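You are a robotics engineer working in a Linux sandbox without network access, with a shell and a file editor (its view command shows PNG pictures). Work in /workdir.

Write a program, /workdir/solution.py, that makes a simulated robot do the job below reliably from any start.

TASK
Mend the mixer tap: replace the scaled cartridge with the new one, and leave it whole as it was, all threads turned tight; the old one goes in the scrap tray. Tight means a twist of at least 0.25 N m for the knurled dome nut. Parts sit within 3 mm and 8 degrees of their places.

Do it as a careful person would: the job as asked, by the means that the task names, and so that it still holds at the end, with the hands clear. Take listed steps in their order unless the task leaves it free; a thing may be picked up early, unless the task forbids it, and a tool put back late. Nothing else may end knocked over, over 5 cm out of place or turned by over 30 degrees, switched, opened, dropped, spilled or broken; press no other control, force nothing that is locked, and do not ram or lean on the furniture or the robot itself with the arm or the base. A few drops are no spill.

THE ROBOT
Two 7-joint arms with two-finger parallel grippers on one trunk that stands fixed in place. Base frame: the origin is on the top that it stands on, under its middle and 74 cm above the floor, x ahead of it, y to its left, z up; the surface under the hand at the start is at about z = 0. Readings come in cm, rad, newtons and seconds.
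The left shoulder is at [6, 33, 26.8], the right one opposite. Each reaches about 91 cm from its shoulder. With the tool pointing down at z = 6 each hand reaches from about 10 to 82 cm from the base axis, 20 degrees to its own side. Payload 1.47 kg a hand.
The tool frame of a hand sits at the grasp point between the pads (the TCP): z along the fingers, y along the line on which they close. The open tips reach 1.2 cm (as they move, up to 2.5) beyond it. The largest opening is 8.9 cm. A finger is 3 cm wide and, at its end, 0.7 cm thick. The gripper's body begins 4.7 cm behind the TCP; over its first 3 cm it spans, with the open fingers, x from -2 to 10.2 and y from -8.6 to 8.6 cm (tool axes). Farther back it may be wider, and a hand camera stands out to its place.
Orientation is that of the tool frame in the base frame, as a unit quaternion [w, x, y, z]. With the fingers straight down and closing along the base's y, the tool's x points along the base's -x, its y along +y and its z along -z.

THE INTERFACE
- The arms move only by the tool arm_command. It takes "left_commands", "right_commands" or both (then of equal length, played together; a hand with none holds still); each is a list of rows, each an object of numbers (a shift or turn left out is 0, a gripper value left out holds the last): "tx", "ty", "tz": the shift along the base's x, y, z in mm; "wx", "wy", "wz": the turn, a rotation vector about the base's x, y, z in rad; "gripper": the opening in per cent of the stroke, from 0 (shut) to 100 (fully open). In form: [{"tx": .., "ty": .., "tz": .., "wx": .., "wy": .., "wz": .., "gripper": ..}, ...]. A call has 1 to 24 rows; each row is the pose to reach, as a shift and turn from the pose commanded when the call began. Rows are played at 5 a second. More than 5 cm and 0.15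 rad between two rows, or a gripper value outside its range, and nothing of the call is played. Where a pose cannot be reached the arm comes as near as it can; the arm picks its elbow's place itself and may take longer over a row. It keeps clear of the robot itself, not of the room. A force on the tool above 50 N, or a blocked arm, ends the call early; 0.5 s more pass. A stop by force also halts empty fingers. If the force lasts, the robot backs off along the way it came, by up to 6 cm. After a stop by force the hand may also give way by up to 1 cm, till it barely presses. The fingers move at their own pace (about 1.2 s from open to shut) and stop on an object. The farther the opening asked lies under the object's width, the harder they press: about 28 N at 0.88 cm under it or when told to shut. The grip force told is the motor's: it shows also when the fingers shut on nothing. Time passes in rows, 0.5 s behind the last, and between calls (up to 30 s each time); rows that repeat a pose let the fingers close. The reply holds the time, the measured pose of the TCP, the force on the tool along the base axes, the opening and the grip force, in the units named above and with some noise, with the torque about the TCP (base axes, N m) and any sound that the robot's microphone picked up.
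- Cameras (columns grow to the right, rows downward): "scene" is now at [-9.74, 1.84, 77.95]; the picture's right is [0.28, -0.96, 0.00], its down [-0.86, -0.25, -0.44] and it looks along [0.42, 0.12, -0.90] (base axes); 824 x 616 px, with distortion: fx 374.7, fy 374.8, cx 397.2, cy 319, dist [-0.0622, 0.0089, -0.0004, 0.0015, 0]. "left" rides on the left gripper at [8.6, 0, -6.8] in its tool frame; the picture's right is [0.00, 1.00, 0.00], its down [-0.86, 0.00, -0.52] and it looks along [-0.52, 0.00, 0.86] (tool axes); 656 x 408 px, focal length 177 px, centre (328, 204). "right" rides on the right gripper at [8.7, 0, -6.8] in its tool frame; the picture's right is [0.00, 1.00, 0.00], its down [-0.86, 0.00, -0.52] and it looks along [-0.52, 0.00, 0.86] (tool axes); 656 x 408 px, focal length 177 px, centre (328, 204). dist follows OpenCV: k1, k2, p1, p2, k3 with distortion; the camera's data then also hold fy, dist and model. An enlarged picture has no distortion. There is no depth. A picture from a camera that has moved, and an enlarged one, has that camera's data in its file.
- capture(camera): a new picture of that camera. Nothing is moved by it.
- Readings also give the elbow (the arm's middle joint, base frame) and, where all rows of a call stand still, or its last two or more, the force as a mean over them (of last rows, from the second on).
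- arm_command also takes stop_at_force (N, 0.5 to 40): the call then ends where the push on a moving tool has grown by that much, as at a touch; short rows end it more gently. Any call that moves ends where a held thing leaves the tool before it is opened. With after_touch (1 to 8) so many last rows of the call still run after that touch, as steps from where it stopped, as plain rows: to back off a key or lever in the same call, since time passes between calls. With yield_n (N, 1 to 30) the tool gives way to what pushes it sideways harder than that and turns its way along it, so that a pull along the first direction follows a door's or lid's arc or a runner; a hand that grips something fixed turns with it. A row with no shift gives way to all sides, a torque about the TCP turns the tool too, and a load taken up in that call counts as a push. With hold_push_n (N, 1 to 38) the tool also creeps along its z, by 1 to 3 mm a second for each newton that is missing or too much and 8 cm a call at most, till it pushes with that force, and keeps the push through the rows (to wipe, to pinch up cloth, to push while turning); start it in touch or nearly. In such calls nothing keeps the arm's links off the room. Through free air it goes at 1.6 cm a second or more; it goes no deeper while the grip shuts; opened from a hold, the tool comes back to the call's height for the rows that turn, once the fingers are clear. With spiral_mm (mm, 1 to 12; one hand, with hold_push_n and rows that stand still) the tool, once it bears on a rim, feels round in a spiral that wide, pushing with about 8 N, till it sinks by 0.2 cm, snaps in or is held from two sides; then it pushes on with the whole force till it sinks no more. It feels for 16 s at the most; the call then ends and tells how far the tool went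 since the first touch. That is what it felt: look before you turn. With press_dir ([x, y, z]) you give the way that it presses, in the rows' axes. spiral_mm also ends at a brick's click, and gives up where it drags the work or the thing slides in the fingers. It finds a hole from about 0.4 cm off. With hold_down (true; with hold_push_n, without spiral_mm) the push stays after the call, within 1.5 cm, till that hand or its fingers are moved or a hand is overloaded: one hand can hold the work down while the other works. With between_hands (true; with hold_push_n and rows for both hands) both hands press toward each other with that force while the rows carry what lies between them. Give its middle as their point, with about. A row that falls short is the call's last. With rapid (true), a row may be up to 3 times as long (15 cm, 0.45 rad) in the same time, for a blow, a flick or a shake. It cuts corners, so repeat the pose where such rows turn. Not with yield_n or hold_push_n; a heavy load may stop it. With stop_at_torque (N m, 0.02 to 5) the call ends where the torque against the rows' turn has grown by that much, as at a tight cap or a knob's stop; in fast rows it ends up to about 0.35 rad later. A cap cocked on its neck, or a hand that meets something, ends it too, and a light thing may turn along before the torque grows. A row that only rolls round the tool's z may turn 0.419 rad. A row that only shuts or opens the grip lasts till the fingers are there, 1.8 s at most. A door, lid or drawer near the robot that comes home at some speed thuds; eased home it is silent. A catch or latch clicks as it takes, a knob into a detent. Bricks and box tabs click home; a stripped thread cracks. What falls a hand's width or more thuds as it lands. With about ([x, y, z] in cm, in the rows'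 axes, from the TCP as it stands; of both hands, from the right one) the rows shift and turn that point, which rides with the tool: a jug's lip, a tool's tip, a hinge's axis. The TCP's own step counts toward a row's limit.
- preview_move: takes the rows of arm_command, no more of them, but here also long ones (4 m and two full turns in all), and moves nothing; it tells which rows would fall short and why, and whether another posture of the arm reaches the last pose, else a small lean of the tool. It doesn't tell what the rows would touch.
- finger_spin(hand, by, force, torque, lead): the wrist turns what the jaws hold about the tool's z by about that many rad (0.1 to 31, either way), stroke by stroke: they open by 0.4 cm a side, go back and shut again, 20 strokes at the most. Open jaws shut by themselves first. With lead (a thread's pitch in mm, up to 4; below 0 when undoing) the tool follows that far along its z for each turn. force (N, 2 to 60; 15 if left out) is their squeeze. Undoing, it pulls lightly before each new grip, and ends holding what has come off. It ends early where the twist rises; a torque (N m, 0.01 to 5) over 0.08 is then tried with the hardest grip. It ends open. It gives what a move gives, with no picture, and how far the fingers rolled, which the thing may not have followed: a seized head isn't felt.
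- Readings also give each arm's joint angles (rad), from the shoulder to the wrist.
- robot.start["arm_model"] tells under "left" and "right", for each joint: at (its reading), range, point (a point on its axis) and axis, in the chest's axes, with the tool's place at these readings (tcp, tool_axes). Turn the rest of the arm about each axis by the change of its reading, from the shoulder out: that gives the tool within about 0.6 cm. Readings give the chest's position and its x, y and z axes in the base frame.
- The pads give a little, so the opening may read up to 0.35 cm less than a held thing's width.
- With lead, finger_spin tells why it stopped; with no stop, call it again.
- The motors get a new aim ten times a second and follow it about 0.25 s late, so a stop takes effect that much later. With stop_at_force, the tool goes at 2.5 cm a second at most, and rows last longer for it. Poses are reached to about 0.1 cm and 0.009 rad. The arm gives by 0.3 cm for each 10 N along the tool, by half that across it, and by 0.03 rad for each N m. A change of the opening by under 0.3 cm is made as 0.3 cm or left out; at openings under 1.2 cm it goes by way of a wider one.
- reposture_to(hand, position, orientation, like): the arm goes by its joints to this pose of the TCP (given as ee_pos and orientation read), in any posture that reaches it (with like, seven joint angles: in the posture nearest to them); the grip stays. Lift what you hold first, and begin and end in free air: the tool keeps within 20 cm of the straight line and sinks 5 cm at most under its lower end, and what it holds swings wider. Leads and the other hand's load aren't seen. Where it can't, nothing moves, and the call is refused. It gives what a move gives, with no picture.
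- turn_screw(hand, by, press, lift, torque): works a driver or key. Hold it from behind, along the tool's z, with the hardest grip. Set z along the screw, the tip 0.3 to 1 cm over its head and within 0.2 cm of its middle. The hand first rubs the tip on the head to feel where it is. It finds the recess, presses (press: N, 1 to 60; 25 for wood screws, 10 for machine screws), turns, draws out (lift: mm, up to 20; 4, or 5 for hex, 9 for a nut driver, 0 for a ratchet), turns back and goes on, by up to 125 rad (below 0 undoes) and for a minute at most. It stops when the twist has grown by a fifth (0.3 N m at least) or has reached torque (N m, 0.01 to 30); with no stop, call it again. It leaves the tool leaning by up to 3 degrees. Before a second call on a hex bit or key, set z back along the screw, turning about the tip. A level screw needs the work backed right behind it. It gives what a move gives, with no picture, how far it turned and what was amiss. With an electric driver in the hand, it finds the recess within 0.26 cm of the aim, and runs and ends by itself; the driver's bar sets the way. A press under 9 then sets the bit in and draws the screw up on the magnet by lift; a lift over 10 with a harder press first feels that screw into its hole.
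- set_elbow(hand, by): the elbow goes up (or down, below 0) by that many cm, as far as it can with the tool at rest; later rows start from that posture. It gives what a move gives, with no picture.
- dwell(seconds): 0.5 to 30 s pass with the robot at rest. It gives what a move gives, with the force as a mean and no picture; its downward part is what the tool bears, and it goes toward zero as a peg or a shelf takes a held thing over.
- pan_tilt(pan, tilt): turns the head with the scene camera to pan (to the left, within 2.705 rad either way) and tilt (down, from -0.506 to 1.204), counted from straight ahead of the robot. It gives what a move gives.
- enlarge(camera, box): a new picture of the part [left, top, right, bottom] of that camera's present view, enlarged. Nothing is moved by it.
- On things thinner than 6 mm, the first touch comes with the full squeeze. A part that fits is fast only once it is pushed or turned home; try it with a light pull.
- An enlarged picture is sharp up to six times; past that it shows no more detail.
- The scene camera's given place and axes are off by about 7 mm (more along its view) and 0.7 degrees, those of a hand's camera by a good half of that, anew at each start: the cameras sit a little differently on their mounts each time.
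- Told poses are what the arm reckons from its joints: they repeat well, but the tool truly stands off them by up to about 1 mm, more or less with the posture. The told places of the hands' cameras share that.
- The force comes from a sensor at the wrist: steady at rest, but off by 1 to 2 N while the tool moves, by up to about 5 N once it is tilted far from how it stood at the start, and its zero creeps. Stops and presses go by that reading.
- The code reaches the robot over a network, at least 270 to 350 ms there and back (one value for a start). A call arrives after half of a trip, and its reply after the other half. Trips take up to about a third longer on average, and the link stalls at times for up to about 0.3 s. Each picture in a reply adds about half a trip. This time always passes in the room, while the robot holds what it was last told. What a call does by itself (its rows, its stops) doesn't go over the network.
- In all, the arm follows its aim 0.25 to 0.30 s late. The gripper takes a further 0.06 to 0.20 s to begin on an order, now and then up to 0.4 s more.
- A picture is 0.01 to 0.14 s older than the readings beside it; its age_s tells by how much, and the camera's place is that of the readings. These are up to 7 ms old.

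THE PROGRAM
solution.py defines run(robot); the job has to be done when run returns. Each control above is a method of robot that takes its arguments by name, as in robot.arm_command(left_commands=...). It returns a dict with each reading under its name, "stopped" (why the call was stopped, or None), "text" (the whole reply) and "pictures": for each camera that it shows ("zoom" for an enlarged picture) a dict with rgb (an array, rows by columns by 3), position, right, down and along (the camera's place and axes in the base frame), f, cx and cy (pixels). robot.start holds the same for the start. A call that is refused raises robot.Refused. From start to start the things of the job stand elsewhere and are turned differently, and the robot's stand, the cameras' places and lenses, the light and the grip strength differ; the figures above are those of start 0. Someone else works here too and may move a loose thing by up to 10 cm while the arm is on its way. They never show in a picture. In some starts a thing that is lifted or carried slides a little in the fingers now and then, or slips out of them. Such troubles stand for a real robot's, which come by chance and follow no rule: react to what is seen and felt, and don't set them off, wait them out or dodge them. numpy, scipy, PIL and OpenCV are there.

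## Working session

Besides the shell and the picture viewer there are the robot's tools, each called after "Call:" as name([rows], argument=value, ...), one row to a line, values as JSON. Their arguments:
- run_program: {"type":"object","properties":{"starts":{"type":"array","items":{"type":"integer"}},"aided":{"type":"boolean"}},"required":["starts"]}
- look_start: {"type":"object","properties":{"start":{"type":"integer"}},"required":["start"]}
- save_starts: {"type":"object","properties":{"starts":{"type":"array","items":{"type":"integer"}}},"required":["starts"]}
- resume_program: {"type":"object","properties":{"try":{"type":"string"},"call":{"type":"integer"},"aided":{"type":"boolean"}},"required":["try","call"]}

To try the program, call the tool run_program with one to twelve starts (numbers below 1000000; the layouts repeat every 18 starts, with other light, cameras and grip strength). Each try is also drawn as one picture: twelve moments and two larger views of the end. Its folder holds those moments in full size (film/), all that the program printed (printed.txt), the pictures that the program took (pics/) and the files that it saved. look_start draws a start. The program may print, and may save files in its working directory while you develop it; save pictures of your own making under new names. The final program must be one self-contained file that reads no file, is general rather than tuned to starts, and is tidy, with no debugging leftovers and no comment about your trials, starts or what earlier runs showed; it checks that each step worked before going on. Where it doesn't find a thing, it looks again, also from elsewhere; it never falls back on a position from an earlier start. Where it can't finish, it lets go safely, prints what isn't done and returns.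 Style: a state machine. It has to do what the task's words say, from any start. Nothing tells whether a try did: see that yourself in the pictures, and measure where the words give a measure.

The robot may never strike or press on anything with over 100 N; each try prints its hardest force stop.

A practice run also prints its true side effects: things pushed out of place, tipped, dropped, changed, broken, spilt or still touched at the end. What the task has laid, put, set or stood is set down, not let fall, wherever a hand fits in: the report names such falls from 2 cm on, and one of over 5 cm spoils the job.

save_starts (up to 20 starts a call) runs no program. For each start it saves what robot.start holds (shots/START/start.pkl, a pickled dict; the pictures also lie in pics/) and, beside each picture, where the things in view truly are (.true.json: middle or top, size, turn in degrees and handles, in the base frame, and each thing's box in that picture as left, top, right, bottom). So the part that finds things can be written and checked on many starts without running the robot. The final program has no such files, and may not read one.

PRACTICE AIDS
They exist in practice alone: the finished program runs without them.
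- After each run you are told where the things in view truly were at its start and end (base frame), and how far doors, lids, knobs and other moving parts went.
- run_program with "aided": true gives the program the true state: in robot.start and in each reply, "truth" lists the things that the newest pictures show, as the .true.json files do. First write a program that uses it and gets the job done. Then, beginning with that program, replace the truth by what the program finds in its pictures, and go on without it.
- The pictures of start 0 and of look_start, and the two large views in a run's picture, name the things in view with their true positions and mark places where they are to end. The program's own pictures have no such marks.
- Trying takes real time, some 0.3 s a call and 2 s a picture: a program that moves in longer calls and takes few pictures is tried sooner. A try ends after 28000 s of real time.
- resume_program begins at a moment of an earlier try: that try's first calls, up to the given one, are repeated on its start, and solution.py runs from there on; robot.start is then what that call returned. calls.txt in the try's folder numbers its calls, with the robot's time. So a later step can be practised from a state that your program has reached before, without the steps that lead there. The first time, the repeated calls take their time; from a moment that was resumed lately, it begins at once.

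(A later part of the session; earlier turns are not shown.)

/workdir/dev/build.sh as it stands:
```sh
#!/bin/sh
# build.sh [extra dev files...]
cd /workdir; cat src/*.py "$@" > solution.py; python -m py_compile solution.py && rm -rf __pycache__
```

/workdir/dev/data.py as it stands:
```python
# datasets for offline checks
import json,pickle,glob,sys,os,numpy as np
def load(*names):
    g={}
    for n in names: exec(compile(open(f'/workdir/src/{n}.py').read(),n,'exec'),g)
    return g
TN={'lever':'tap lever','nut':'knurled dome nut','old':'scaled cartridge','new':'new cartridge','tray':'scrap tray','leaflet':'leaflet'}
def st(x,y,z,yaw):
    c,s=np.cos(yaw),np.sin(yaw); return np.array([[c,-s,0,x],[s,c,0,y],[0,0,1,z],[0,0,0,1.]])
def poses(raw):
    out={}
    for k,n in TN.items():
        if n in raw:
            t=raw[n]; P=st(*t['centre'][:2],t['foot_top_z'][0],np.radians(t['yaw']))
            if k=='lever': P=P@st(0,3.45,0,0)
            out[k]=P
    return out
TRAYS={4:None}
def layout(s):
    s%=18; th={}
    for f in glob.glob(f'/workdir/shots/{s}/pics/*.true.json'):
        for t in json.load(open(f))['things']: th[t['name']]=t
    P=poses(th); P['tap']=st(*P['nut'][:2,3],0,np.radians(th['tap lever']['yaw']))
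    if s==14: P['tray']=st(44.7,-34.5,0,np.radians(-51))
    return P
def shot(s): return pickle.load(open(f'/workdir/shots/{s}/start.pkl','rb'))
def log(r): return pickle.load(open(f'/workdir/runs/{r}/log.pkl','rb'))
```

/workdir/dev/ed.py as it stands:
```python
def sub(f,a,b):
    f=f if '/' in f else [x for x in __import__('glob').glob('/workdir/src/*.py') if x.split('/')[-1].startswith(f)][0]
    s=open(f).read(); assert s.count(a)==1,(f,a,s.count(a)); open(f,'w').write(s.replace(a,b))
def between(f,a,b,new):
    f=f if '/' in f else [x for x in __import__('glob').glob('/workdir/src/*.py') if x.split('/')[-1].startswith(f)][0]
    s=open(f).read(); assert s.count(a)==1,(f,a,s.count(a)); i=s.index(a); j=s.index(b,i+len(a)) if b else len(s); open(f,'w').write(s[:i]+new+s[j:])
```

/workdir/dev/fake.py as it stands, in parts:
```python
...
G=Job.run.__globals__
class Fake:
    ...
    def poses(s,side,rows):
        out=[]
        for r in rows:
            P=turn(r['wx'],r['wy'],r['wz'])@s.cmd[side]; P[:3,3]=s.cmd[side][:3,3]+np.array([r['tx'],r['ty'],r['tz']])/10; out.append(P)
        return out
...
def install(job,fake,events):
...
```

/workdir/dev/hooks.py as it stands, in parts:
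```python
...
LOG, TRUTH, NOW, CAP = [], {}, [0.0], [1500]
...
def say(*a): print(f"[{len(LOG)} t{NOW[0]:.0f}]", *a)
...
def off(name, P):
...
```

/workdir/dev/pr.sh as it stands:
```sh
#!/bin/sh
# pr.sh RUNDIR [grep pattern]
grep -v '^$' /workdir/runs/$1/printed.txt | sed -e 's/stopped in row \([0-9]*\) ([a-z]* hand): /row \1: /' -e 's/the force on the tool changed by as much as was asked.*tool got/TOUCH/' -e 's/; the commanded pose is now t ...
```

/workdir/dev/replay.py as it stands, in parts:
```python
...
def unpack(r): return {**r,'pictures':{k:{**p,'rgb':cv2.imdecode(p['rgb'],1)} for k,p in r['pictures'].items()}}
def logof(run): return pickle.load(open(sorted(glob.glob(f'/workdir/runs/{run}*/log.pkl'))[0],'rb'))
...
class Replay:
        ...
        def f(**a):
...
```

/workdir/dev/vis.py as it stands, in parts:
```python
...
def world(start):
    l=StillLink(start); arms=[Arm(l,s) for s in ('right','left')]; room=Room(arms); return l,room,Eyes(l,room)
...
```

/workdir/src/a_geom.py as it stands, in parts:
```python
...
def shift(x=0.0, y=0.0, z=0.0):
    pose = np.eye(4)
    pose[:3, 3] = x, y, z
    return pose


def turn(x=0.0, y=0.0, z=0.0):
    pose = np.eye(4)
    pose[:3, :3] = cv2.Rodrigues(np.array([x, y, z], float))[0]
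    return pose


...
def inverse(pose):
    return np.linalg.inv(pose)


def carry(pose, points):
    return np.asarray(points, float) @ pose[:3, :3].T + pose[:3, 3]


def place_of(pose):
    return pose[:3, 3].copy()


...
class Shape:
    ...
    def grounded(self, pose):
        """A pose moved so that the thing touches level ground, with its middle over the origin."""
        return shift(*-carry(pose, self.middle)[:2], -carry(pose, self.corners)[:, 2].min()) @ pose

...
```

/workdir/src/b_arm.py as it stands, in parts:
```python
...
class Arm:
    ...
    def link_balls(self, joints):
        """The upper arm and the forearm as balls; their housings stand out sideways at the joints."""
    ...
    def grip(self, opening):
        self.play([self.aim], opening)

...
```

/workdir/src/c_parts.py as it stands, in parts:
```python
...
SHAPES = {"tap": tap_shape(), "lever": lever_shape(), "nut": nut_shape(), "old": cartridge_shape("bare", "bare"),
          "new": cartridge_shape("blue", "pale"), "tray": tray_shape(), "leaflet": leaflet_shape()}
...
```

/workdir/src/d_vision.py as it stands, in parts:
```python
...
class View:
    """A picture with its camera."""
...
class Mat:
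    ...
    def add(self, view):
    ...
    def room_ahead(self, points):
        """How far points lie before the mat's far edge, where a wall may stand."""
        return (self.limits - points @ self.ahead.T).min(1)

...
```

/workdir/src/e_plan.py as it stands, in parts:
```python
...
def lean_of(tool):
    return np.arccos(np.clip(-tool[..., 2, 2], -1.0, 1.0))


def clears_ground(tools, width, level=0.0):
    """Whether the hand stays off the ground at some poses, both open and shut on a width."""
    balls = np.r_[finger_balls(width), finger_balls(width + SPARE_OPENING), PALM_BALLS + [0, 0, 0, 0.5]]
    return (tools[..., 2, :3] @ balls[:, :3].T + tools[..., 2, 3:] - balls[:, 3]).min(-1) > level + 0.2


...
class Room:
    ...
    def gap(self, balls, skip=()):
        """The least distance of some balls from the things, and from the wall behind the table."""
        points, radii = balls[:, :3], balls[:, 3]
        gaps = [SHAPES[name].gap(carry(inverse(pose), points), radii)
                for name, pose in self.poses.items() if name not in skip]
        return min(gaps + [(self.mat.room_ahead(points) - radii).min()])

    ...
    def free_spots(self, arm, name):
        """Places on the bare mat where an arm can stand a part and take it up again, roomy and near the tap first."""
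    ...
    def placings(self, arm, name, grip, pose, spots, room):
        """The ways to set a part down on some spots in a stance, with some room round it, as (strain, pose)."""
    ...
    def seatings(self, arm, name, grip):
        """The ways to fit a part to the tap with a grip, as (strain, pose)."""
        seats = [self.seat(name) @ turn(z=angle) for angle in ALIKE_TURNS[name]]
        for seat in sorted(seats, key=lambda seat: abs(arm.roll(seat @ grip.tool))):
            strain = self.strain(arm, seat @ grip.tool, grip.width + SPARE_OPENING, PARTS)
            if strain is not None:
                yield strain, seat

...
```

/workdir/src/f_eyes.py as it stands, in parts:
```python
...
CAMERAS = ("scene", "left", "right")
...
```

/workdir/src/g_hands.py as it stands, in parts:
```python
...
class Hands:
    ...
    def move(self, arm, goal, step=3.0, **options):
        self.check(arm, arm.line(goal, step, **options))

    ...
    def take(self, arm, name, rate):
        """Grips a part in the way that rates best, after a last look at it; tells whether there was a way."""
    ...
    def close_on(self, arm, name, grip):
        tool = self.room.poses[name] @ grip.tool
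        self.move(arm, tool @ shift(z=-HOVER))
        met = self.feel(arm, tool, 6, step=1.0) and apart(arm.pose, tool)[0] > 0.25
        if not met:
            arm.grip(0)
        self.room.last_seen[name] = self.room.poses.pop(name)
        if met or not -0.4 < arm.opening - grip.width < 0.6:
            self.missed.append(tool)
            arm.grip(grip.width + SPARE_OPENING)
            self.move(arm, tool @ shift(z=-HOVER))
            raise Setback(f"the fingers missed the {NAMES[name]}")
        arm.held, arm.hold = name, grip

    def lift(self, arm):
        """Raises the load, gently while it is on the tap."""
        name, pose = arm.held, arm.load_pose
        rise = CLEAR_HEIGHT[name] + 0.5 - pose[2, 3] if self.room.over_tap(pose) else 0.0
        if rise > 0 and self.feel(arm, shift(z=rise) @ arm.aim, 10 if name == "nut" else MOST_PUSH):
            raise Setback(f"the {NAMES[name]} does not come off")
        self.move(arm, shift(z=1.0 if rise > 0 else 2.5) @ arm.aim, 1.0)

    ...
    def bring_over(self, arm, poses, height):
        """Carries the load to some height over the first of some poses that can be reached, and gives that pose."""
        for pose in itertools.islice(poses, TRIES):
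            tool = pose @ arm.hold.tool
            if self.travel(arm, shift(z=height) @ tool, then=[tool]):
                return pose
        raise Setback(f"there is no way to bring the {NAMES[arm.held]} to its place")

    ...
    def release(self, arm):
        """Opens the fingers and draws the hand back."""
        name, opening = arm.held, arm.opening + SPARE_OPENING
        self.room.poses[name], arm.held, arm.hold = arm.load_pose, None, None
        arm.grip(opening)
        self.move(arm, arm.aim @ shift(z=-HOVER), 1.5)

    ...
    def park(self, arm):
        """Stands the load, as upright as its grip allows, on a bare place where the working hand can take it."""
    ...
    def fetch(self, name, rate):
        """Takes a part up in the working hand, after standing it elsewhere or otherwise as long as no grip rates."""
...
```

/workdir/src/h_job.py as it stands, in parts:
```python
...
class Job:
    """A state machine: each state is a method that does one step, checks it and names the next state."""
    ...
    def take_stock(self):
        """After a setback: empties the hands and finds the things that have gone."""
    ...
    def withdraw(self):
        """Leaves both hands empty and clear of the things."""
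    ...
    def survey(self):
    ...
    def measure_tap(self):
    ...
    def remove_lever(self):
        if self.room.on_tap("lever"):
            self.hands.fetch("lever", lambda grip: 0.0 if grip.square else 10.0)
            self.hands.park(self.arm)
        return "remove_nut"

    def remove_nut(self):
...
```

```bash
cd /workdir/dev; python - <<'E'
from ed import *
sub('g',"not -0.4 < arm.opening - grip.width < 0.6:","not -0.4 < arm.opening - grip.width < (0.4 if grip.square else 0.6):")
E
cat > x22.py <<'E'

# staged toppling: lays parts over on purpose, to practise standing them up again
CAP[0] = 1500
TILTS = {'lever back': turn(x=-2.25), 'lever side': turn(y=1.15), 'lever side2': turn(y=-1.15), 'nut back': turn(x=2.25), 'nut side': turn(x=1.55), 'new side': turn(x=1.3), 'new side2': turn(y=1.3)}
def topple(job, kind, rng):
    hands, room, arm = job.hands, job.room, job.arm
    name = kind.split()[0]; target = SHAPES[name].grounded(TILTS[kind])
    def pose_for(grip):
        for h in np.arange(0.5, 8, .5):
            pose = shift(z=h) @ target
            if lean_of(pose @ grip.tool) < 1.25 and clears_ground(shift(z=-0.5) @ pose @ grip.tool, grip.width): return pose
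    def rate(grip):
        p = pose_for(grip)
        return None if p is None else carry(p, SHAPES[name].middle)[2] + 3 * lean_of(p @ grip.tool) + rng.uniform(0, 2)
    if not hands.take(arm, name, rate): say('cannot topple', kind); return
    hands.lift(arm)
    options = [p for _, p in itertools.islice(room.placings(arm, name, arm.hold, pose_for(arm.hold), room.free_spots(arm, name), 5), 20)]
    placed = hands.bring_over(arm, [options[i] for i in rng.permutation(len(options))], 7.5)
    hands.move(arm, placed @ arm.hold.tool); hands.release(arm); say('TOPPLED', kind, off(name, room.poses[name]))
    room.last_seen[name] = room.poses.pop(name)
def erect(job, name):
    for visit in range(5):
        try:
            job.take_stock()
            job.hands.fetch(name, lambda grip: next(job.room.seatings(job.arm, name, grip), [None])[0] if grip.square else None)
            say('ERECTED', name); job.hands.park(job.arm); return
        except Setback as e: say('Setback', e)
    say('FAILED', name)
def main(robot):
    rng = np.random.default_rng(int(robot.start['pictures']['scene']['rgb'].sum()) + SEED)
    job = Job(robot); job.survey(); job.measure_tap(); job.remove_lever()
    kinds = [str(k) for k in rng.permutation(KINDS)]; say('plan', kinds)
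    for kind in kinds:
        try:
            job.take_stock()
            if kind.startswith('nut'): job.remove_nut()
            topple(job, kind, rng)
        except Setback as e: say('Setback in topple', e)
        erect(job, kind.split()[0])
    job.withdraw()
SEED, KINDS = 0, ['lever back', 'lever side', 'nut back', 'new side', 'new side2']
E
cd ..; dev/build.sh dev/hooks.py dev/x22.py; cd dev; cat > q2.py <<'E'
from fake import *
src=open('x22.py').read()
G.update(CAP=[0],say=lambda *a:print(*a),off=lambda n,P:place_of(P))
exec(src,G)
for n in map(int,sys.argv[1:]):
    fake=Fake(n,True); fake.width=0; job=Job(fake); install(job,fake,{}); J=G['Job']; G['Job']=lambda r:job
    G['main'](fake); G['Job']=J
E
time python q2.py 6 | cut -c1-150
```

```text
   44 right takes lever at [19.8 -8.5 12.4] tilt 0 lean 0 roll 1.3 w 3.8
   60 puts lever at [ 37.37 -28.52   0.  ] tilt 180 0
plan ['nut back', 'lever side', 'new side', 'lever back', 'new side2']
   69 right takes nut at [19.8 -8.5  9.6] tilt 0 lean 0 roll -0.3 w 5.25
   98 puts nut at [24.  7.  0.] tilt 180 0
   110 right takes nut at [24.  7.  0.] tilt 0 lean 60 roll -1.8 w 5.25
   123 puts nut at [ 38.73 -41.13   2.62] tilt 110 90
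TOPPLED nut back [ 39.01 -41.1   10.28]
   136 right takes nut at [ 38.73 -41.13   2.62] tilt 90 lean 30 roll 0.2 w 5.25
   153 puts nut at [24.  7.  0.] tilt 120 0
   168 right takes nut at [24.  7.  0.] tilt 0 lean 0 roll 0.5 w 5.25
ERECTED nut
   179 puts nut at [24.  7.  0.] tilt 180 0
   189 right takes lever at [ 37.37 -28.52   0.  ] tilt 0 lean 0 roll -0.0 w 3.8
   200 puts lever at [ 39.67 -35.9    1.89] tilt 114 90
TOPPLED lever side [ 39.68 -35.62   4.73]
   214 right takes lever at [ 39.67 -35.9    1.89] tilt 90 lean 9 roll -0.5 w 0.65
   229 puts lever at [ 32.31 -31.96   0.  ] tilt 120 0
   244 right takes lever at [ 32.31 -31.96   0.  ] tilt 0 lean 0 roll 1.0 w 3.8
ERECTED lever
   256 puts lever at [ 30.84 -27.73   0.  ] tilt 180 0
   267 right takes new at [30.7 -1.2  0. ] tilt 0 lean 7 roll 0.8 w 1.0
      preview short [ 34.17 -43.86  15.64]
      preview short [ 37.52 -25.14  15.64]
   283 puts new at [23.14 19.84  1.73] tilt 113 90
TOPPLED new side [23.02 19.81  2.17]
   311 right takes new at [23.14 19.84  1.73] tilt 90 lean 53 roll -1.5 w 1.0
   331 puts new at [32. -1.  0.] tilt 142 0
   338 right takes new at [32. -1.  0.] tilt 0 lean 0 roll 1.0 w 1.0
ERECTED new
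   350 puts new at [32. -1.  0.] tilt 180 0
cannot topple lever back
   359 right takes lever at [ 30.84 -27.73   0.  ] tilt 0 lean 0 roll -0.6 w 3.8
ERECTED lever
   370 puts lever at [ 30.84 -27.73   0.  ] tilt 180 0
   383 right takes new at [32. -1.  0.] tilt 0 lean 15 roll 1.9 w 1.0
   397 puts new at [ 40.39 -40.8    2.  ] tilt 121 90
TOPPLED new side2 [ 40.3  -40.88   2.17]
   416 right takes new at [ 40.39 -40.8    2.  ] tilt 90 lean 30 roll -1.6 w 1.0
   438 puts new at [32. -1.  0.] tilt 120 0
   450 right takes new at [32. -1.  0.] tilt 0 lean 0 roll 0.0 w 1.0
ERECTED new
   461 puts new at [32. -1.  0.] tilt 180 0
real	0m14.900s
user	0m16.652s
sys	0m0.148s
```

```bash
cd /workdir/dev; sed -i "s/'lever back': turn(x=-2.25)/'lever back': turn(x=-2.05)/; s/np.arange(0.5, 8, .5)/np.arange(0.5, 10, .5)/" x22.py; python q2.py 6 | grep -A3 -E "lever back|cannot" | cut -c1-150 | tail -8; cd ..; dev/build.sh dev/hooks.py dev/x22.py
```

```text
   69 right takes nut at [19.8 -8.5  9.6] tilt 0 lean 0 roll -0.3 w 5.25
   98 puts nut at [24.  7.  0.] tilt 180 0
   110 right takes nut at [24.  7.  0.] tilt 0 lean 60 roll -1.8 w 5.25
--
cannot topple lever back
   359 right takes lever at [ 30.84 -27.73   0.  ] tilt 0 lean 0 roll -0.6 w 3.8
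ERECTED lever
   370 puts lever at [ 30.84 -27.73   0.  ] tilt 180 0
```

Call:
run_program(starts=[6,7,10,15], aided=true)

```text
start 6: the program ran to its end; ended at 1501 s after 959 calls; force stops 0; side effects: none; picture: runs/027_start6/film.png
truly, at the start (base frame, cm): new cartridge middle [30.7, -1.2, 3.3], turned 9.0 degrees; knurled dome nut middle [19.8, -8.5, 10.9], turned 45.0 degrees; tap lever middle [22.2, -10.9, 14.1], turned 45.0 degrees; scrap top [49.8, -26.6, 0.4], turned -67.0 degrees; leaflet middle [48.1, 4.2, 13.3], turned -50.0 degrees; scrap tray middle [49.8, -26.6, 1.5], turned -67.0 degrees
truly, at the end (base frame, cm): 
^^^^^^
  File "solution.py", line 1618, in rearrange
    self.retire(other, [place_of(pose) for pose in self.room.poses.values()])
    ~~~~~~~~~~~^^^^^^^^^^^^^^^^^^^^^^^^^^^^^^^^^^^^^^^^^^^^^^^^^^^^^^^^^^^^^^
  File "solution.py", line 1403, in retire
    if self.travel(arm, tool, STROKE):
       ~~~~~~~~~~~^^^^^^^^^^^^^^^^^^^
  File "solution.py", line 1376, in travel
    if legs is None or not arm.can_follow([*legs[0], *legs[1], *then], opening):
                           ~~~~~~~~~~~~~~^^^^^^^^^^^^^^^^^^^^^^^^^^^^^^^^^^^^^^
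  File "solution.py", line 420, in can_follow
    reply = self.link.call("preview_move", **self.rows([poses[i] for i in chosen], opening))
  File "solution.py", line 2008, in new
    if after: after(r, s, *a, **k)
              ~~~~~^^^^^^^^^^^^^^^
  File "solution.py", line 2013, in after_call
    if NOW[0] > CAP[0]: raise RuntimeError('dev time cap')
                        ^^^^^^^^^^^^^^^^^^^^^^^^^^^^^^^^^^
RuntimeError: dev time cap

[960 t1500] END cpu 182

start 7: the program ran to its end; ended at 801 s after 496 calls; force stops 0; side effects: none; picture: runs/027_start7/film.png
truly, at the start (base frame, cm): new cartridge middle [18.0, 14.4, 3.3], turned 73.0 degrees; knurled dome nut middle [33.9, 22.6, 10.9], turned -45.0 degrees; tap lever middle [31.5, 20.2, 14.1], turned -45.0 degrees; scrap top [23.7, -0.5, 0.4], turned 160.0 degrees; scrap tray middle [23.7, -0.5, 1.5], turned 160.0 degrees; leaflet middle [56.4, 12.6, 13.3], turned -118.0 degrees
truly, at the end (base frame, cm): new cartridge middle [36.1, 43.0, 3.3], turned -72.0 degrees; knurled dome nut middle [46.0, 51.0, 1.3], turned -129.0 degrees; tap lever middle [46.0, 34.9, 1.7], turned -57.0 degrees; scaled cartridge middle [33.9, 22.6, 11.0], turned -45.0 degrees; scrap top [23.7, -0.5, 0.4], turned 160.0 degrees; leaflet middle [56.4, 12.6, 13.3], turned -118.0 degrees
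 F [2.0, 0.5, 1.3] w 0.99
[470 t757]   lowered new to [36. 43.  0.] left 0.17
[473 t760]   examine new left merit 0.46 at [36.01 43.16 -0.02] yaw -97 tilt 0 | err [-0.08 -0.23 -0.03] 4deg truetilt 0
[479 t769]   examine new left merit 0.70 at [36.04 43.44  0.  ] yaw -101 tilt 0 | err [-0.06  0.04  0.  ] -0deg truetilt 0
[482 t776]  left took new lean 0 roll -0.5 w 0.99 square True
[483 t777] ERECTED new
[489 t782]   load new seen True at [36.02 43.    7.44] yaw -71 tilt 0 | err [-0.08 -0.   -0.06] 1deg truetilt 0
[492 t788]     arm_command left stopped: stopped in row 7 (left hand): the force on the tool changed by as much as was asked; the commanded pose now lies on the row's line, as far along as the tool got [] p [36.01, 43.02, 6.95] F [-0.2, 0.7, 1.3] w 0.99
[492 t788]   lowered new to [36. 43.  0.] left -0.07
[495 t791]   examine new left merit 0.82 at [36.03 43.06  0.02] yaw -71 tilt 0 | err [-0.07  0.07  0.01] 1deg truetilt 0
[495 t791] == withdraw cpu 77
[496 t800] END cpu 77

start 10: the program ran to its end; ended at 93 s after 56 calls; force stops 0; side effects: none; picture: runs/027_start10/film.png
truly, at the start (base frame, cm): new cartridge middle [11.0, 1.0, 3.3], turned -133.0 degrees; knurled dome nut middle [18.0, 10.0, 10.9], turned 0.0 degrees; tap lever middle [18.0, 6.5, 14.1], turned 0.0 degrees; scrap top [24.3, -12.0, 0.4], turned -140.0 degrees; leaflet middle [51.4, 10.8, 13.3], turned -100.0 degrees; scrap tray middle [24.3, -12.0, 1.5], turned -140.0 degrees
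truly, at the end (base frame, cm): new cartridge middle [11.0, 1.0, 3.3], turned -133.0 degrees; knurled dome nut middle [18.0, 10.0, 10.9], turned 0.0 degrees; tap lever middle [26.7, 2.0, 1.0], turned 145.0 degrees; scaled cartridge middle [18.0, 10.0, 11.0], turned 0.0 degrees; scrap top [24.5, -12.3, 0.4], turned -141.0 degrees; leaflet middle [51.4, 10.8, 13.3], turned -100.0 degrees; scrap tray middle [24.5, -12.3, 1.5], turned -141.0 degrees
solution.py", line 2073, in main
    job = Job(robot); job.survey(); job.measure_tap(); job.remove_lever()
                                                       ~~~~~~~~~~~~~~~~^^
  File "solution.py", line 2007, in new
    r = old(s, *a, **k)
  File "solution.py", line 1857, in remove_lever
    self.hands.park(self.arm)
    ~~~~~~~~~~~~~~~^^^^^^^^^^
  File "solution.py", line 1578, in park
    placed = self.bring_over(arm, (each for _, each in self.room.placings(arm, name, grip, pose, spots, 2.5)), 7.5)
  File "solution.py", line 1544, in bring_over
    if self.travel(arm, shift(z=height) @ tool, then=[tool]):
       ~~~~~~~~~~~^^^^^^^^^^^^^^^^^^^^^^^^^^^^^^^^^^^^^^^^^^
  File "solution.py", line 1379, in travel
    self.check(arm, arm.play(leg, opening))
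    ~~~~~~~~~~^^^^^^^^^^^^^^^^^^^^^^^^^^^^^
  File "solution.py", line 1352, in check
    raise Setback(f"the {NAMES[name]} slipped out of the fingers")
<run_path>.Setback: the lever slipped out of the fingers

[57 t93] END cpu 15

start 15: the program ran to its end; ended at 630 s after 425 calls; force stops 0; side effects: none; picture: runs/027_start15/film.png
truly, at the start (base frame, cm): new cartridge middle [13.2, 18.5, 3.3], turned -140.0 degrees; knurled dome nut middle [26.9, 22.6, 10.9], turned -45.0 degrees; tap lever middle [24.4, 20.2, 14.1], turned -45.0 degrees; scrap top [14.4, -8.0, 0.4], turned -151.0 degrees; leaflet middle [48.8, 11.6, 13.3], turned -126.0 degrees
truly, at the end (base frame, cm): new cartridge middle [31.4, -26.8, 1.7], turned 43.0 degrees; knurled dome nut middle [32.0, -17.0, 1.3], turned -126.0 degrees; tap lever middle [26.0, 6.9, 1.7], turned 122.0 degrees; scaled cartridge middle [26.9, 22.6, 11.0], turned -45.0 degrees; scrap top [14.4, -8.0, 0.4], turned -151.0 degrees; scrap tray middle [14.4, -8.0, 1.5], turned -151.0 degrees; leaflet middle [48.8, 11.6, 13.3], turned -126.0 degrees
6deg truetilt 90 BAD
[399 t578]   seek new merit 0.72
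[404 t588]   examine new right merit 0.62 at [ 33.67 -29.02   1.69] yaw 42 tilt 88 | err [ 0.59 -0.24  0.26] -1deg truetilt 90 BAD
[410 t600]   examine lever right merit 0.82 at [23.04  5.33  0.01] yaw 119 tilt 0 | err [0.02 0.1  0.  ] 0deg truetilt 0
[413 t606]  right took lever lean 0 roll 2.0 w 3.79 square True
[414 t608] ERECTED lever
[419 t611]   load lever seen True at [23.26  5.21  7.52] yaw 120 tilt 0 | err [0.01 0.03 0.01] 1deg truetilt 0
[422 t616]     arm_command right stopped: stopped in row 7 (right hand): the force on the tool changed by as much as was asked; the commanded pose now lies on the row's line, as far along as the tool got [] p [23.01, 5.03, 2.73] F [-0.3, -0.2, 0.2] w 3.79
[422 t616]   lowered lever to [23.16  5.12  0.  ] left -0.01
[425 t619]   examine lever right merit 0.85 at [23.09  5.07  0.01] yaw 122 tilt 0 | err [-0.01 -0.01 -0.01] 0deg truetilt 0
[425 t619] == withdraw cpu 85
[426 t630] END cpu 85
```

```bash
cd /workdir; P='plan|TOPPL|ERECT|FAILED|Setb|took|lowered|seek|cannot|load|preview|thud|left the'; dev/pr.sh 027_start7 "$P" | tail -n +6 | cut -c1-150
```

```text
[55 t90]   load lever seen True at [48.85 36.83  7.44] yaw -57 tilt 0 | err [-0.01  0.08  0.03] -0deg truetilt 0
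[58 t96]   lowered lever to [48.86 36.85  0.  ] left -0.00
[61 t99] plan ['lever side', 'lever back', 'new side', 'nut back', 'new side2']
[69 t109]  left took lever lean 0 roll 0.4 w 3.81 square True
[77 t123] TOPPLED lever side at [32.73 50.53  4.73] yaw -4 tilt 66 | err [-11.86  11.84   3.01] 58deg truetilt 0 BAD
[82 t123]   seek lever merit 0.83
[95 t156]  left took lever lean 22 roll -1.1 w 3.81 square True
[96 t157] ERECTED lever
[102 t163]   load lever seen True at [42.56 34.82  7.44] yaw 93 tilt 0 | err [-0.13 -0.01 -0.06] -0deg truetilt 0
[105 t169]   lowered lever to [42.6  34.83  0.  ] left -0.02
[109 t172] cannot topple lever back
[117 t183]  left took lever lean 0 roll 0.0 w 3.81 square True
[118 t184] ERECTED lever
[120 t186]     left stopped: row 1: the held thing left the tool p [42.57, 34.82, 5.9] F [-0.2, 0.7, 0.3] w 0.0
[121 t189] Setback the lever slipped out of the fingers
[126 t189]   seek lever merit 0.79
[137 t216]  left took lever lean 0 roll 0.0 w 3.81 square True
[138 t217] ERECTED lever
[140 t219]     left stopped: row 4: the held thing left the tool p [42.76, 34.83, 10.32] F [0.2, 0.5, 0.5] w 1.55
[141 t222] Setback the lever slipped out of the fingers
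[146 t222]   seek lever merit 0.85
[161 t256]  left took lever lean 57 roll -0.9 w 3.81 square False
[170 t270]   load lever seen True at [47.29 37.57 14.51] yaw -27 tilt 67 | err [0.21 0.02 1.24] -0deg truetilt 67 BAD
[173 t276]   lowered lever to [47.3  37.54  6.96] left 0.17
[185 t293]  left took lever lean 0 roll 1.1 w 3.81 square True
[186 t294] ERECTED lever
[191 t298]   load lever seen True at [48.87 36.86  7.46] yaw -57 tilt 0 | err [0.02 0.11 0.06] -0deg truetilt 0
[194 t304]   lowered lever to [48.86 36.85  0.  ] left 0.03
[199 t308]    preview: left hand would fall short: row 19, 23, 24 (row 19: the arm would meet the robot's body; short by 0.8 cm and 0.035 rad; another
[213 t333]  left took new lean 30 roll -0.9 w 3.44 square False
[224 t356] TOPPLED new side at [40.86 47.7   3.66] yaw -115 tilt 74 | err [20.02 34.62  2.  ] -8deg truetilt 0 BAD
[229 t356]   seek new merit 0.76
[248 t397]  left took new lean 22 roll 2.7 w 3.44 square False
[250 t398]    preview: left hand would fall short: row 18, 19, 20, 21, 22, 23 (row 18: joint 4 at its end (1 is at the shoulder); short by 0.3 cm and 
[257 t412]   load new seen True at [39.87 45.1   7.59] yaw 109 tilt 4 | err [-0.04  0.06  0.16] 1deg truetilt 6
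[260 t417]   lowered new to [39.81 45.16  0.13] left 0.07
[274 t442]  left took new lean 0 roll 0.0 w 0.99 square True
[275 t443] ERECTED new
[277 t445]     left stopped: row 4: the held thing left the tool p [36.04, 42.98, 14.97] F [0.3, 0.8, 0.6] w 0.0
[278 t448] Setback the new cartridge slipped out of the fingers
[284 t448]   seek new merit 0.67
[295 t471]  left took new lean 0 roll -0.1 w 0.99 square True
[296 t472] ERECTED new
[301 t475]   load new seen True at [36.03 42.99  7.39] yaw 108 tilt 0 | err [ 0.03  0.   -0.02] 0deg truetilt 1
[304 t481]   lowered new to [36. 43.  0.] left -0.03
[315 t497]  left took nut lean 0 roll 0.1 w 5.27 square True
[370 t597]   load nut seen True at [46.   50.96  7.13] yaw -6 tilt 0 | err [-0.   -0.04  0.03] 0deg truetilt 0
[373 t602]   lowered nut to [46. 51.  0.] left 0.06
[385 t622]  left took nut lean 60 roll -2.2 w 5.27 square False
[394 t639] TOPPLED nut back at [41.1  55.32 10.3 ] yaw 72 tilt 129 | err [-3.95  4.01  7.02] 0deg truetilt 0 BAD
[399 t639]   seek nut merit 0.89
[410 t663]  left took nut lean 0 roll 1.0 w 5.24 square True
[411 t665] ERECTED nut
[416 t669]   load nut seen True at [45.99 50.96  7.38] yaw -51 tilt 0 | err [-0.01  0.06  0.07] -0deg truetilt 0
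[419 t676]   lowered nut to [46. 51.  0.] left 0.06
[431 t694]  left took new lean 23 roll -1.3 w 0.99 square False
[440 t709] TOPPLED new side2 at [65.05 48.29  2.2 ] yaw 165 tilt 75 | err [26.01  6.05  0.53] 57deg truetilt 0 BAD
[445 t709]   seek new merit 0.73
[459 t739]  left took new lean 19 roll -0.7 w 0.99 square False
[467 t751]   load new seen True at [36.   42.89  7.43] yaw -101 tilt 0 | err [-0.1  -0.3   0.13] 1deg truetilt 3 BAD
[470 t757]   lowered new to [36. 43.  0.] left 0.17
[482 t776]  left took new lean 0 roll -0.5 w 0.99 square True
[483 t777] ERECTED new
[489 t782]   load new seen True at [36.02 43.    7.44] yaw -71 tilt 0 | err [-0.08 -0.   -0.06] 1deg truetilt 0
[492 t788]   lowered new to [36. 43.  0.] left -0.07
```

```bash
cd /workdir; P='plan|TOPPL|ERECT|FAILED|Setb|took|lowered|seek|cannot|load|preview|thud|left the'; dev/pr.sh 027_start15 "$P" | tail -n +6 | cut -c1-150 | head -60
```

```text
[58 t93]   load lever seen True at [23.05  5.46  7.5 ] yaw 119 tilt 1 | err [-0.04  0.1   0.08] 1deg truetilt 0
[61 t98]   lowered lever to [23.01  5.38  0.  ] left -0.04
[64 t101] plan ['nut back', 'new side2', 'new side', 'lever side', 'lever back']
[73 t118]  right took nut lean 0 roll 0.1 w 5.28 square True
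[128 t224]   load nut seen True at [ 31.99 -17.05   7.51] yaw -118 tilt 0 | err [-0.01 -0.06  0.  ] 0deg truetilt 0
[131 t230]   lowered nut to [ 32. -17.   0.] left 0.03
[134 t232] cannot topple nut back
[142 t243]  right took nut lean 0 roll -0.6 w 5.28 square True
[143 t244] ERECTED nut
[148 t248]   load nut seen True at [ 31.96 -16.98   7.5 ] yaw -119 tilt 0 | err [0.06 0.03 0.09] -0deg truetilt 0
[151 t253]   lowered nut to [ 32. -17.   0.] left 0.07
[172 t295]  right took new lean 30 roll -0.9 w 1.0 square False
[181 t312] TOPPLED new side2 at [ 34.16 -29.31   2.09] yaw 133 tilt 75 | err [ 18.82 -45.52   0.42] -87deg truetilt 0 BAD
[188 t312]   seek new merit 0.59
[216 t356]  right took new lean 22 roll 1.6 w 1.0 square False
[218 t358]    preview: right hand would fall short: row 20, 21, 22, 23, 24 (row 20: the arm would meet the robot's body; short by 1.2 cm and 0.052 rad
[219 t358]    preview: right hand would fall short: row 20, 21, 22, 23, 24 (row 20: the arm would meet the robot's body; short by 2.7 cm and 0.157 rad
[221 t366] Setback a move was stopped: row 20: the arm was blocked (forearm on something outside)
[224 t368]    preview: right hand would fall short: row 16, 17, 18, 19, 20, 21, 22, 23, 24 (row 16: the arm would meet the robot's body; short by 2.4 
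[225 t368]    preview: right hand would fall short: row 15, 16, 17, 18, 19, 20, 21, 22, 23, 24 (row 15: the arm would meet the robot's body; short by 
[227 t370] Setback a move was stopped: row 3: the arm was blocked (forearm on something outside)
[230 t372]    preview: right hand would fall short: row 16, 17, 18, 19, 20, 21, 22, 23, 24 (row 16: the arm would meet the robot's body; short by 1.8 
[231 t372]    preview: right hand would fall short: row 15, 16, 17, 18, 19, 20, 21, 22, 23, 24 (row 15: the arm would meet the robot's body; short by 
[233 t375] Setback a move was stopped: row 3: the arm was blocked (forearm on something outside)
[236 t377]    preview: right hand would fall short: row 14, 15, 16, 17, 18, 19, 20, 21, 22 (row 14: the arm would meet the robot's body; short by 1.8 
[237 t377]    preview: right hand would fall short: row 14, 15, 16, 17, 18, 19, 20, 21, 22, 23, 24 (row 14: the arm would meet the robot's body; short
[239 t381] Setback a move was stopped: row 4: the arm was blocked (forearm on something outside)
[242 t383]    preview: right hand would fall short: row 14, 15, 16, 17, 18, 19, 20, 21, 22, 23 (row 14: the arm would meet the robot's body; short by 
[243 t383]    preview: right hand would fall short: row 13, 14, 15, 16, 17, 18, 19, 20, 21, 22, 23, 24 (row 13: the arm would meet the robot's body; s
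[249 t389]   load new seen True at [24.08 -1.09  7.47] yaw 90 tilt 1 | err [ 0.06  0.05 -0.16] -0deg truetilt 1
[252 t395]   lowered new to [24. -1.  0.] left -0.08
[264 t415]  right took new lean 0 roll 2.1 w 1.0 square True
[265 t416] ERECTED new
[273 t428]   load new seen True at [11.93 18.94  7.51] yaw -96 tilt 1 | err [-0.01 -0.08 -0.02] -0deg truetilt 0
[276 t434]   lowered new to [12. 19.  0.] left 0.02
[287 t447]  right took new lean 15 roll -1.4 w 1.0 square False
[289 t449]    preview: right hand would fall short: row 22, 23, 24 (row 22: the arm would meet the robot's body; short by 3.6 cm and 0.0 rad; another 
[297 t465] TOPPLED new side at [ 34.1  -29.24   2.14] yaw -137 tilt 74 | err [ 19.87 -46.05   0.48] -41deg truetilt 0 BAD
[302 t465]   seek new merit 0.75
[304 t475] Setback a move was stopped: row 14: the arm was blocked (forearm on something outside)
[310 t475]   seek new merit 0.72
[312 t482] Setback a move was stopped: row 5: the arm was blocked
[319 t482]   seek new merit 0.70
[321 t492] Setback a move was stopped: row 3: the arm was blocked (forearm on something outside)
[327 t492]   seek new merit 0.73
[329 t502] Setback a move was stopped: row 7: the arm was blocked (forearm on something outside)
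[335 t502]   seek new merit 0.71
[337 t511] Setback a move was stopped: row 4: the arm was blocked (forearm on something outside)
[337 t511] FAILED new
[344 t511]   seek new merit 0.75
[346 t522] Setback in topple a move was stopped: row 4: the arm was blocked (forearm on something outside)
[352 t522]   seek new merit 0.71
[354 t531] Setback a move was stopped: row 4: the arm was blocked (forearm on something outside)
[360 t531]   seek new merit 0.71
[362 t541] Setback a move was stopped: row 4: the arm was blocked (forearm on something outside)
[368 t541]   seek new merit 0.71
[370 t550] Setback a move was stopped: row 4: the arm was blocked (forearm on something outside)
[376 t550]   seek new merit 0.72
[378 t560] Setback a move was stopped: row 4: the arm was blocked (forearm on something outside)
[384 t560]   seek new merit 0.72
```

```bash
cd /workdir/dev; cat k4.py; python k4.py 027_start15 right 205 250 | cut -c1-200
```

```text
from replay import *
np.set_printoptions(precision=2,suppress=True,linewidth=190,legacy='1.25')
L=logof(sys.argv[1]); side=sys.argv[2]
for i in range(int(sys.argv[3]),int(sys.argv[4])):
    n,a,r=L[i]
    if side+'_joint angles' in r:
        rows=a.get(side+'_commands')
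        print(i,n[:5],f"t{r['t']:.1f}",rows and (len(rows),{k:round(v,2) for k,v in rows[-1].items() if abs(v)>.005 or k=='gripper'}),r[side+'_joint angles'],r[side+'_ee_pos'],r[side+'_elbow'])
205 repos t343.4 None [0.466, -0.611, -0.005, 2.998, -0.534, 0.733, -1.419] [31.56, -26.38, 10.7] [-5.19, -38.61, 53.79]
206 arm_c t344.7 (2, {'tz': -33.76, 'gripper': 59.55}) [0.396, -0.464, 0.026, 3.019, -0.642, 0.569, -1.312] [31.61, -26.32, 7.34] [-1.81, -36.1, 55.39]
209 arm_c t347.8 (4, {'tx': -34.4, 'ty': 36.29, 'tz': 32.85, 'wx': -0.02, 'wy': -0.04, 'wz': 0.03, 'gripper': 31.46}) [0.611, -0.668, 0.14, 3.032, -0.45, 0.803, -1.269] [28.04, -22.75, 10.56] [-6.01, 
210 repos t349.0 None [0.71, -0.663, 0.019, 3.021, -0.539, 0.836, -1.21] [28.1, -22.75, 10.65] [-4.63, -42.0, 53.1]
211 arm_c t350.1 (1, {'tz': -26.97, 'gripper': 31.46}) [0.658, -0.548, 0.042, 3.046, -0.611, 0.703, -1.131] [28.1, -22.75, 7.93] [-2.61, -39.4, 54.61]
213 arm_c t352.1 (1, {'tx': 2.48, 'ty': -0.03, 'tz': 0.83, 'wx': -0.01, 'wy': 0.04, 'wz': 0.01}) [0.667, -0.513, 0.01, 3.011, -0.585, 0.728, -1.192] [28.36, -22.77, 7.99] [-1.7, -39.0, 54.9]
214 arm_c t354.8 (5, {'tx': 10.7, 'ty': -12.88, 'tz': -41.77}) [0.508, -0.288, 0.028, 3.009, -0.833, 0.51, -1.04] [29.44, -24.0, 3.81] [3.1, -34.5, 56.4]
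215 arm_c t356.5 (1, {'gripper': 0.0}) [0.508, -0.288, 0.028, 3.009, -0.833, 0.51, -1.04] [29.44, -24.0, 3.81] [2.99, -34.5, 56.39]
216 arm_c t358.0 (3, {'tz': 25.0}) [0.578, -0.428, -0.002, 3.019, -0.691, 0.621, -1.171] [29.43, -23.99, 6.31] [-0.21, -37.0, 55.6]
220 arm_c t365.7 (20, {'tx': -45.61, 'ty': 205.14, 'tz': 94.14, 'wx': 1.27, 'wy': 0.52, 'wz': -0.6}) [1.389, -0.709, -0.728, 2.991, 1.021, 0.304, -1.911] [25.87, -4.86, 15.47] [6.5, -49.41, 51.6]
222 arm_c t367.5 (3, {'tz': 25.0}) [1.243, -0.752, -0.59, 2.99, 0.909, 0.396, -1.756] [25.85, -4.87, 17.97] [3.31, -49.89, 51.2]
226 arm_c t370.4 (3, {'tx': -18.56, 'ty': 26.13, 'wx': 0.16, 'wy': 0.01, 'wz': -0.07}) [1.382, -0.789, -0.668, 3.007, 1.058, 0.272, -1.868] [25.38, -3.91, 17.86] [5.91, -51.2, 50.39]
228 arm_c t372.2 (3, {'tz': 25.0}) [1.257, -0.827, -0.55, 3.002, 0.967, 0.361, -1.728] [25.45, -3.87, 20.36] [2.9, -51.49, 49.9]
232 arm_c t375.2 (3, {'tx': -13.66, 'ty': 16.63, 'wx': 0.1, 'wy': 0.01, 'wz': -0.04}) [1.328, -0.846, -0.576, 3.012, 1.044, 0.293, -1.77] [25.09, -3.33, 20.36] [4.19, -52.19, 49.52]
234 arm_c t377.0 (3, {'tz': 25.0}) [1.211, -0.883, -0.466, 2.998, 0.956, 0.386, -1.632] [25.1, -3.34, 22.86] [1.32, -52.19, 49.0]
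238 arm_c t380.8 (4, {'tx': -10.76, 'ty': 10.83, 'wx': 0.06, 'wz': -0.02}) [1.25, -0.881, -0.463, 3.005, 1.093, 0.344, -1.735] [24.74, -2.86, 22.77] [2.0, -52.4, 49.11]
240 arm_c t382.6 (3, {'tz': 25.0}) [1.154, -0.92, -0.377, 2.985, 1.004, 0.428, -1.6] [24.71, -2.85, 25.27] [-0.5, -52.39, 48.41]
244 arm_c t385.9 (5, {'tx': -7.26, 'ty': 6.13, 'tz': -12.7, 'wx': 0.02, 'wy': 0.01}) [1.26, -0.915, -0.422, 3.009, 1.117, 0.33, -1.693] [23.95, -2.24, 23.98] [1.9, -53.0, 48.5]
245 repos t387.5 None [0.766, -0.817, 0.002, 2.969, 1.428, 0.686, -1.874] [23.98, -2.23, 24.03] [-6.79, -45.29, 50.7]
246 arm_c t389.2 (4, {'tz': -93.56}) [0.791, -0.45, -0.042, 2.974, 1.855, 0.71, -2.457] [24.02, -2.23, 14.6] [0.5, -38.91, 55.49]
249 arm_c t391.3 (1, {'tx': -0.1, 'ty': 0.06, 'wx': 0.01, 'wz': 0.01}) [0.782, -0.442, -0.058, 2.972, 1.84, 0.738, -2.463] [24.05, -2.2, 14.67] [0.7, -38.7, 55.5]
```

View /workdir/runs/027_start15/film.png

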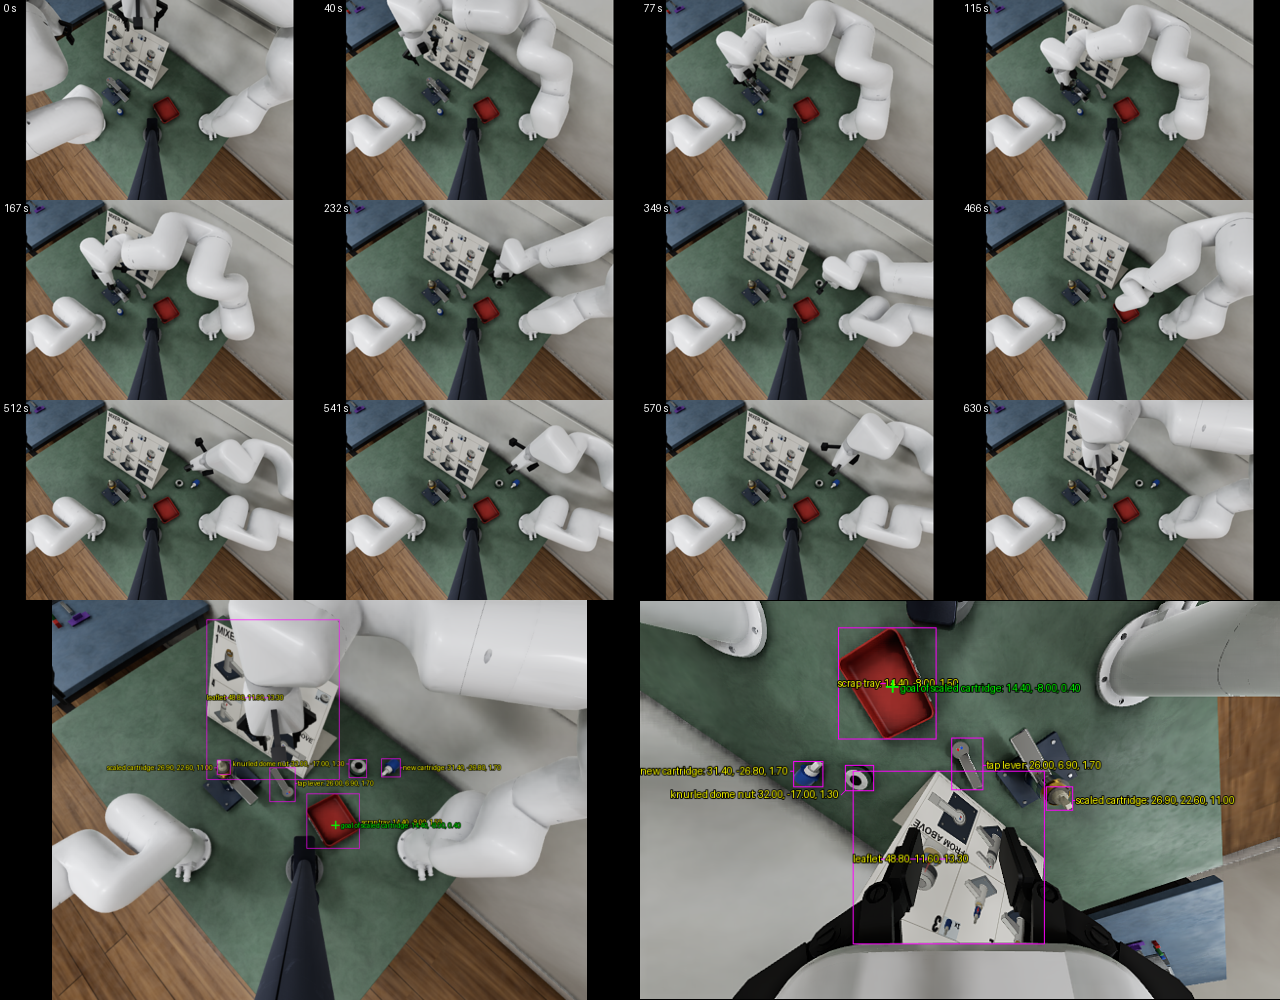

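```bash
cd /workdir/dev; cat replay.py | head -20; cat > gaps.py <<'E'
from vis import *
import replay
def run(name):
    L=replay.logof(name); st=replay.unpack(L[0][2]); l,room,eyes=world(st)
    for c in CAMERAS: room.mat.add(View(st['pictures'][c]))
    S=pickle.load(open(glob.glob(f'/workdir/runs/{name}*/seen.pkl')[0],'rb')); leaf=[s[3]['leaflet'] for s in S if 'leaflet' in s[3]][-1]
    out={}
    for arm in room.arms:
        best=[]; last=None
        for i,(n,a,r) in enumerate(L):
            j=r.get(arm.side+'_joint angles')
            if j is None or j==last: continue
            last=j; b=arm.link_balls(np.array(j))[2:]
            best.append(((room.mat.room_ahead(b[:,:3])-b[:,3]).min(),SHAPES['leaflet'].gap(carry(inverse(leaf),b[:,:3]),b[:,3],15),abs(j[2]),i,n[:3],bool(r.get('stopped') and 'blocked' in r['stopped'])))
        w=min(best); f=min(best,key=lambda x:x[1]); d=max(best,key=lambda x:x[2])
        out[arm.side[0]]=f"wall {w[0]:.1f}@{w[3]} leaf {f[1]:.1f}@{f[3]} swivel {d[2]:.2f}@{d[3]}"+''.join(f' B{x[0]:.1f}' for x in best if x[5])
    print(name,out,flush=True)
for n in sys.argv[1:]: run(n)
E
python gaps.py 027_start15 018_start1 018_start15 018_start16 021_start2 021_start13 021_start17 022_start3 022_start4 022_start6 022_start7 022_start8 022_start9 022_start10 022_start11 022_start12 022_start23 023_start14 025_start0 2>&1 | cut -c1-250
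```

```text
# replays a logged run through the present sources: replay.py RUN [last call]
import sys,pickle,glob,cv2,numpy as np
def unpack(r): return {**r,'pictures':{k:{**p,'rgb':cv2.imdecode(p['rgb'],1)} for k,p in r['pictures'].items()}}
def logof(run): return pickle.load(open(sorted(glob.glob(f'/workdir/runs/{run}*/log.pkl'))[0],'rb'))
class Stop(BaseException): pass
class Replay:
    class Refused(Exception): pass
    def __init__(s,run,last=10**9): s.log=logof(run); s.start=unpack(s.log[0][2]); s.i=0; s.last=last
    def __getattr__(s,name):
        def f(**a):
            if name=='reposture_to' and s.log[s.i+1][0]!=name: return unpack([e for e in s.log[:s.i+1] if 'left_ee_pos' in e[2]][-1][2])
            s.i+=1
            while s.i<len(s.log) and s.log[s.i][0]=='reposture_to'!=name: s.i+=1
            if s.i<len(s.log)-3 and s.log[s.i][0]!=name:
                for k in (1,2):
                    if s.log[s.i+k][0]==name: s.i+=k; break
                else:
                    if name=='arm_command': s.i-=1; return unpack([e for e in s.log[:s.i+1] if 'left_ee_pos' in e[2]][-1][2])
            if s.i>=min(len(s.log),s.last): raise Stop('end')
            if s.log[s.i][0]!=name: raise Stop(f'call {s.i}: {name} instead of {s.log[s.i][0]}')
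027_start15 {'r': 'wall 0.4@226 leaf 10.8@251 swivel 0.73@220 B1.1 B0.4 B0.8 B2.0 B2.7 B0.7 B2.2 B1.8 B2.6 B2.9 B2.8 B2.5 B2.5 B2.4 B0.8 B1.7', 'l': 'wall 46.4@0 leaf 15.0@0 swivel 0.60@10 B49.4 B49.4 B49.4 B49.4 B49.4 B49.4 B49.4 B49.4 B49.4'}
018_start1 {'r': 'wall 11.0@7 leaf 15.0@0 swivel 0.10@0', 'l': 'wall 19.8@37 leaf 13.0@56 swivel 0.93@209'}
018_start15 {'r': 'wall 6.6@106 leaf 10.9@166 swivel 0.97@79', 'l': 'wall 46.4@0 leaf 15.0@0 swivel 0.60@10'}
018_start16 {'r': 'wall 10.9@111 leaf 9.4@263 swivel 1.23@212', 'l': 'wall 35.1@0 leaf 15.0@0 swivel 0.60@40'}
021_start2 {'r': 'wall 22.3@43 leaf 15.0@0 swivel 0.58@98', 'l': 'wall 35.6@0 leaf 15.0@0 swivel 0.60@14'}
021_start13 {'r': 'wall 21.0@178 leaf 15.0@0 swivel 0.91@86', 'l': 'wall 10.8@10 leaf 15.0@0 swivel 0.16@0'}
021_start17 {'r': 'wall 31.1@8 leaf 15.0@0 swivel 0.59@13', 'l': 'wall 14.9@40 leaf 15.0@0 swivel 0.93@104'}
022_start3 {'r': 'wall 22.0@42 leaf 15.0@0 swivel 0.52@124', 'l': 'wall 31.4@0 leaf 15.0@0 swivel 0.60@11'}
022_start4 {'r': 'wall 8.4@10 leaf 15.0@0 swivel 0.56@10', 'l': 'wall 26.3@38 leaf 15.0@0 swivel 0.64@180'}
022_start6 {'r': 'wall 23.6@35 leaf 15.0@0 swivel 0.59@0', 'l': 'wall 10.8@6 leaf 15.0@0 swivel 0.14@0'}
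022_start7 {'r': 'wall 7.0@10 leaf 15.0@0 swivel 0.56@10', 'l': 'wall 23.8@39 leaf 15.0@0 swivel 0.53@100'}
022_start8 {'r': 'wall 10.3@6 leaf 15.0@0 swivel 0.07@0', 'l': 'wall 23.9@35 leaf 15.0@0 swivel 0.52@98'}
022_start9 {'r': 'wall 20.4@35 leaf 15.0@0 swivel 0.54@11', 'l': 'wall 10.1@8 leaf 15.0@0 swivel 0.18@0'}
022_start10 {'r': 'wall 24.7@40 leaf 11.9@174 swivel 0.73@105', 'l': 'wall 34.8@0 leaf 15.0@0 swivel 0.59@12'}
022_start11 {'r': 'wall 21.0@38 leaf 15.0@0 swivel 0.58@14', 'l': 'wall 9.9@15 leaf 15.0@0 swivel 0.14@0'}
022_start12 {'r': 'wall 23.7@37 leaf 12.9@206 swivel 0.69@12', 'l': 'wall 28.7@6 leaf 15.0@0 swivel 0.13@0'}
022_start23 {'r': 'wall 22.1@37 leaf 15.0@0 swivel 0.65@128', 'l': 'wall 34.3@8 leaf 15.0@0 swivel 0.11@9'}
023_start14 {'r': 'wall 24.7@37 leaf 11.2@68 swivel 0.63@250', 'l': 'wall 9.6@9 leaf 15.0@0 swivel 0.25@0'}
025_start0 {'r': 'wall 32.5@455 leaf 15.0@0 swivel 0.37@226', 'l': 'wall 33.6@0 leaf 15.0@0 swivel 0.59@12'}
```

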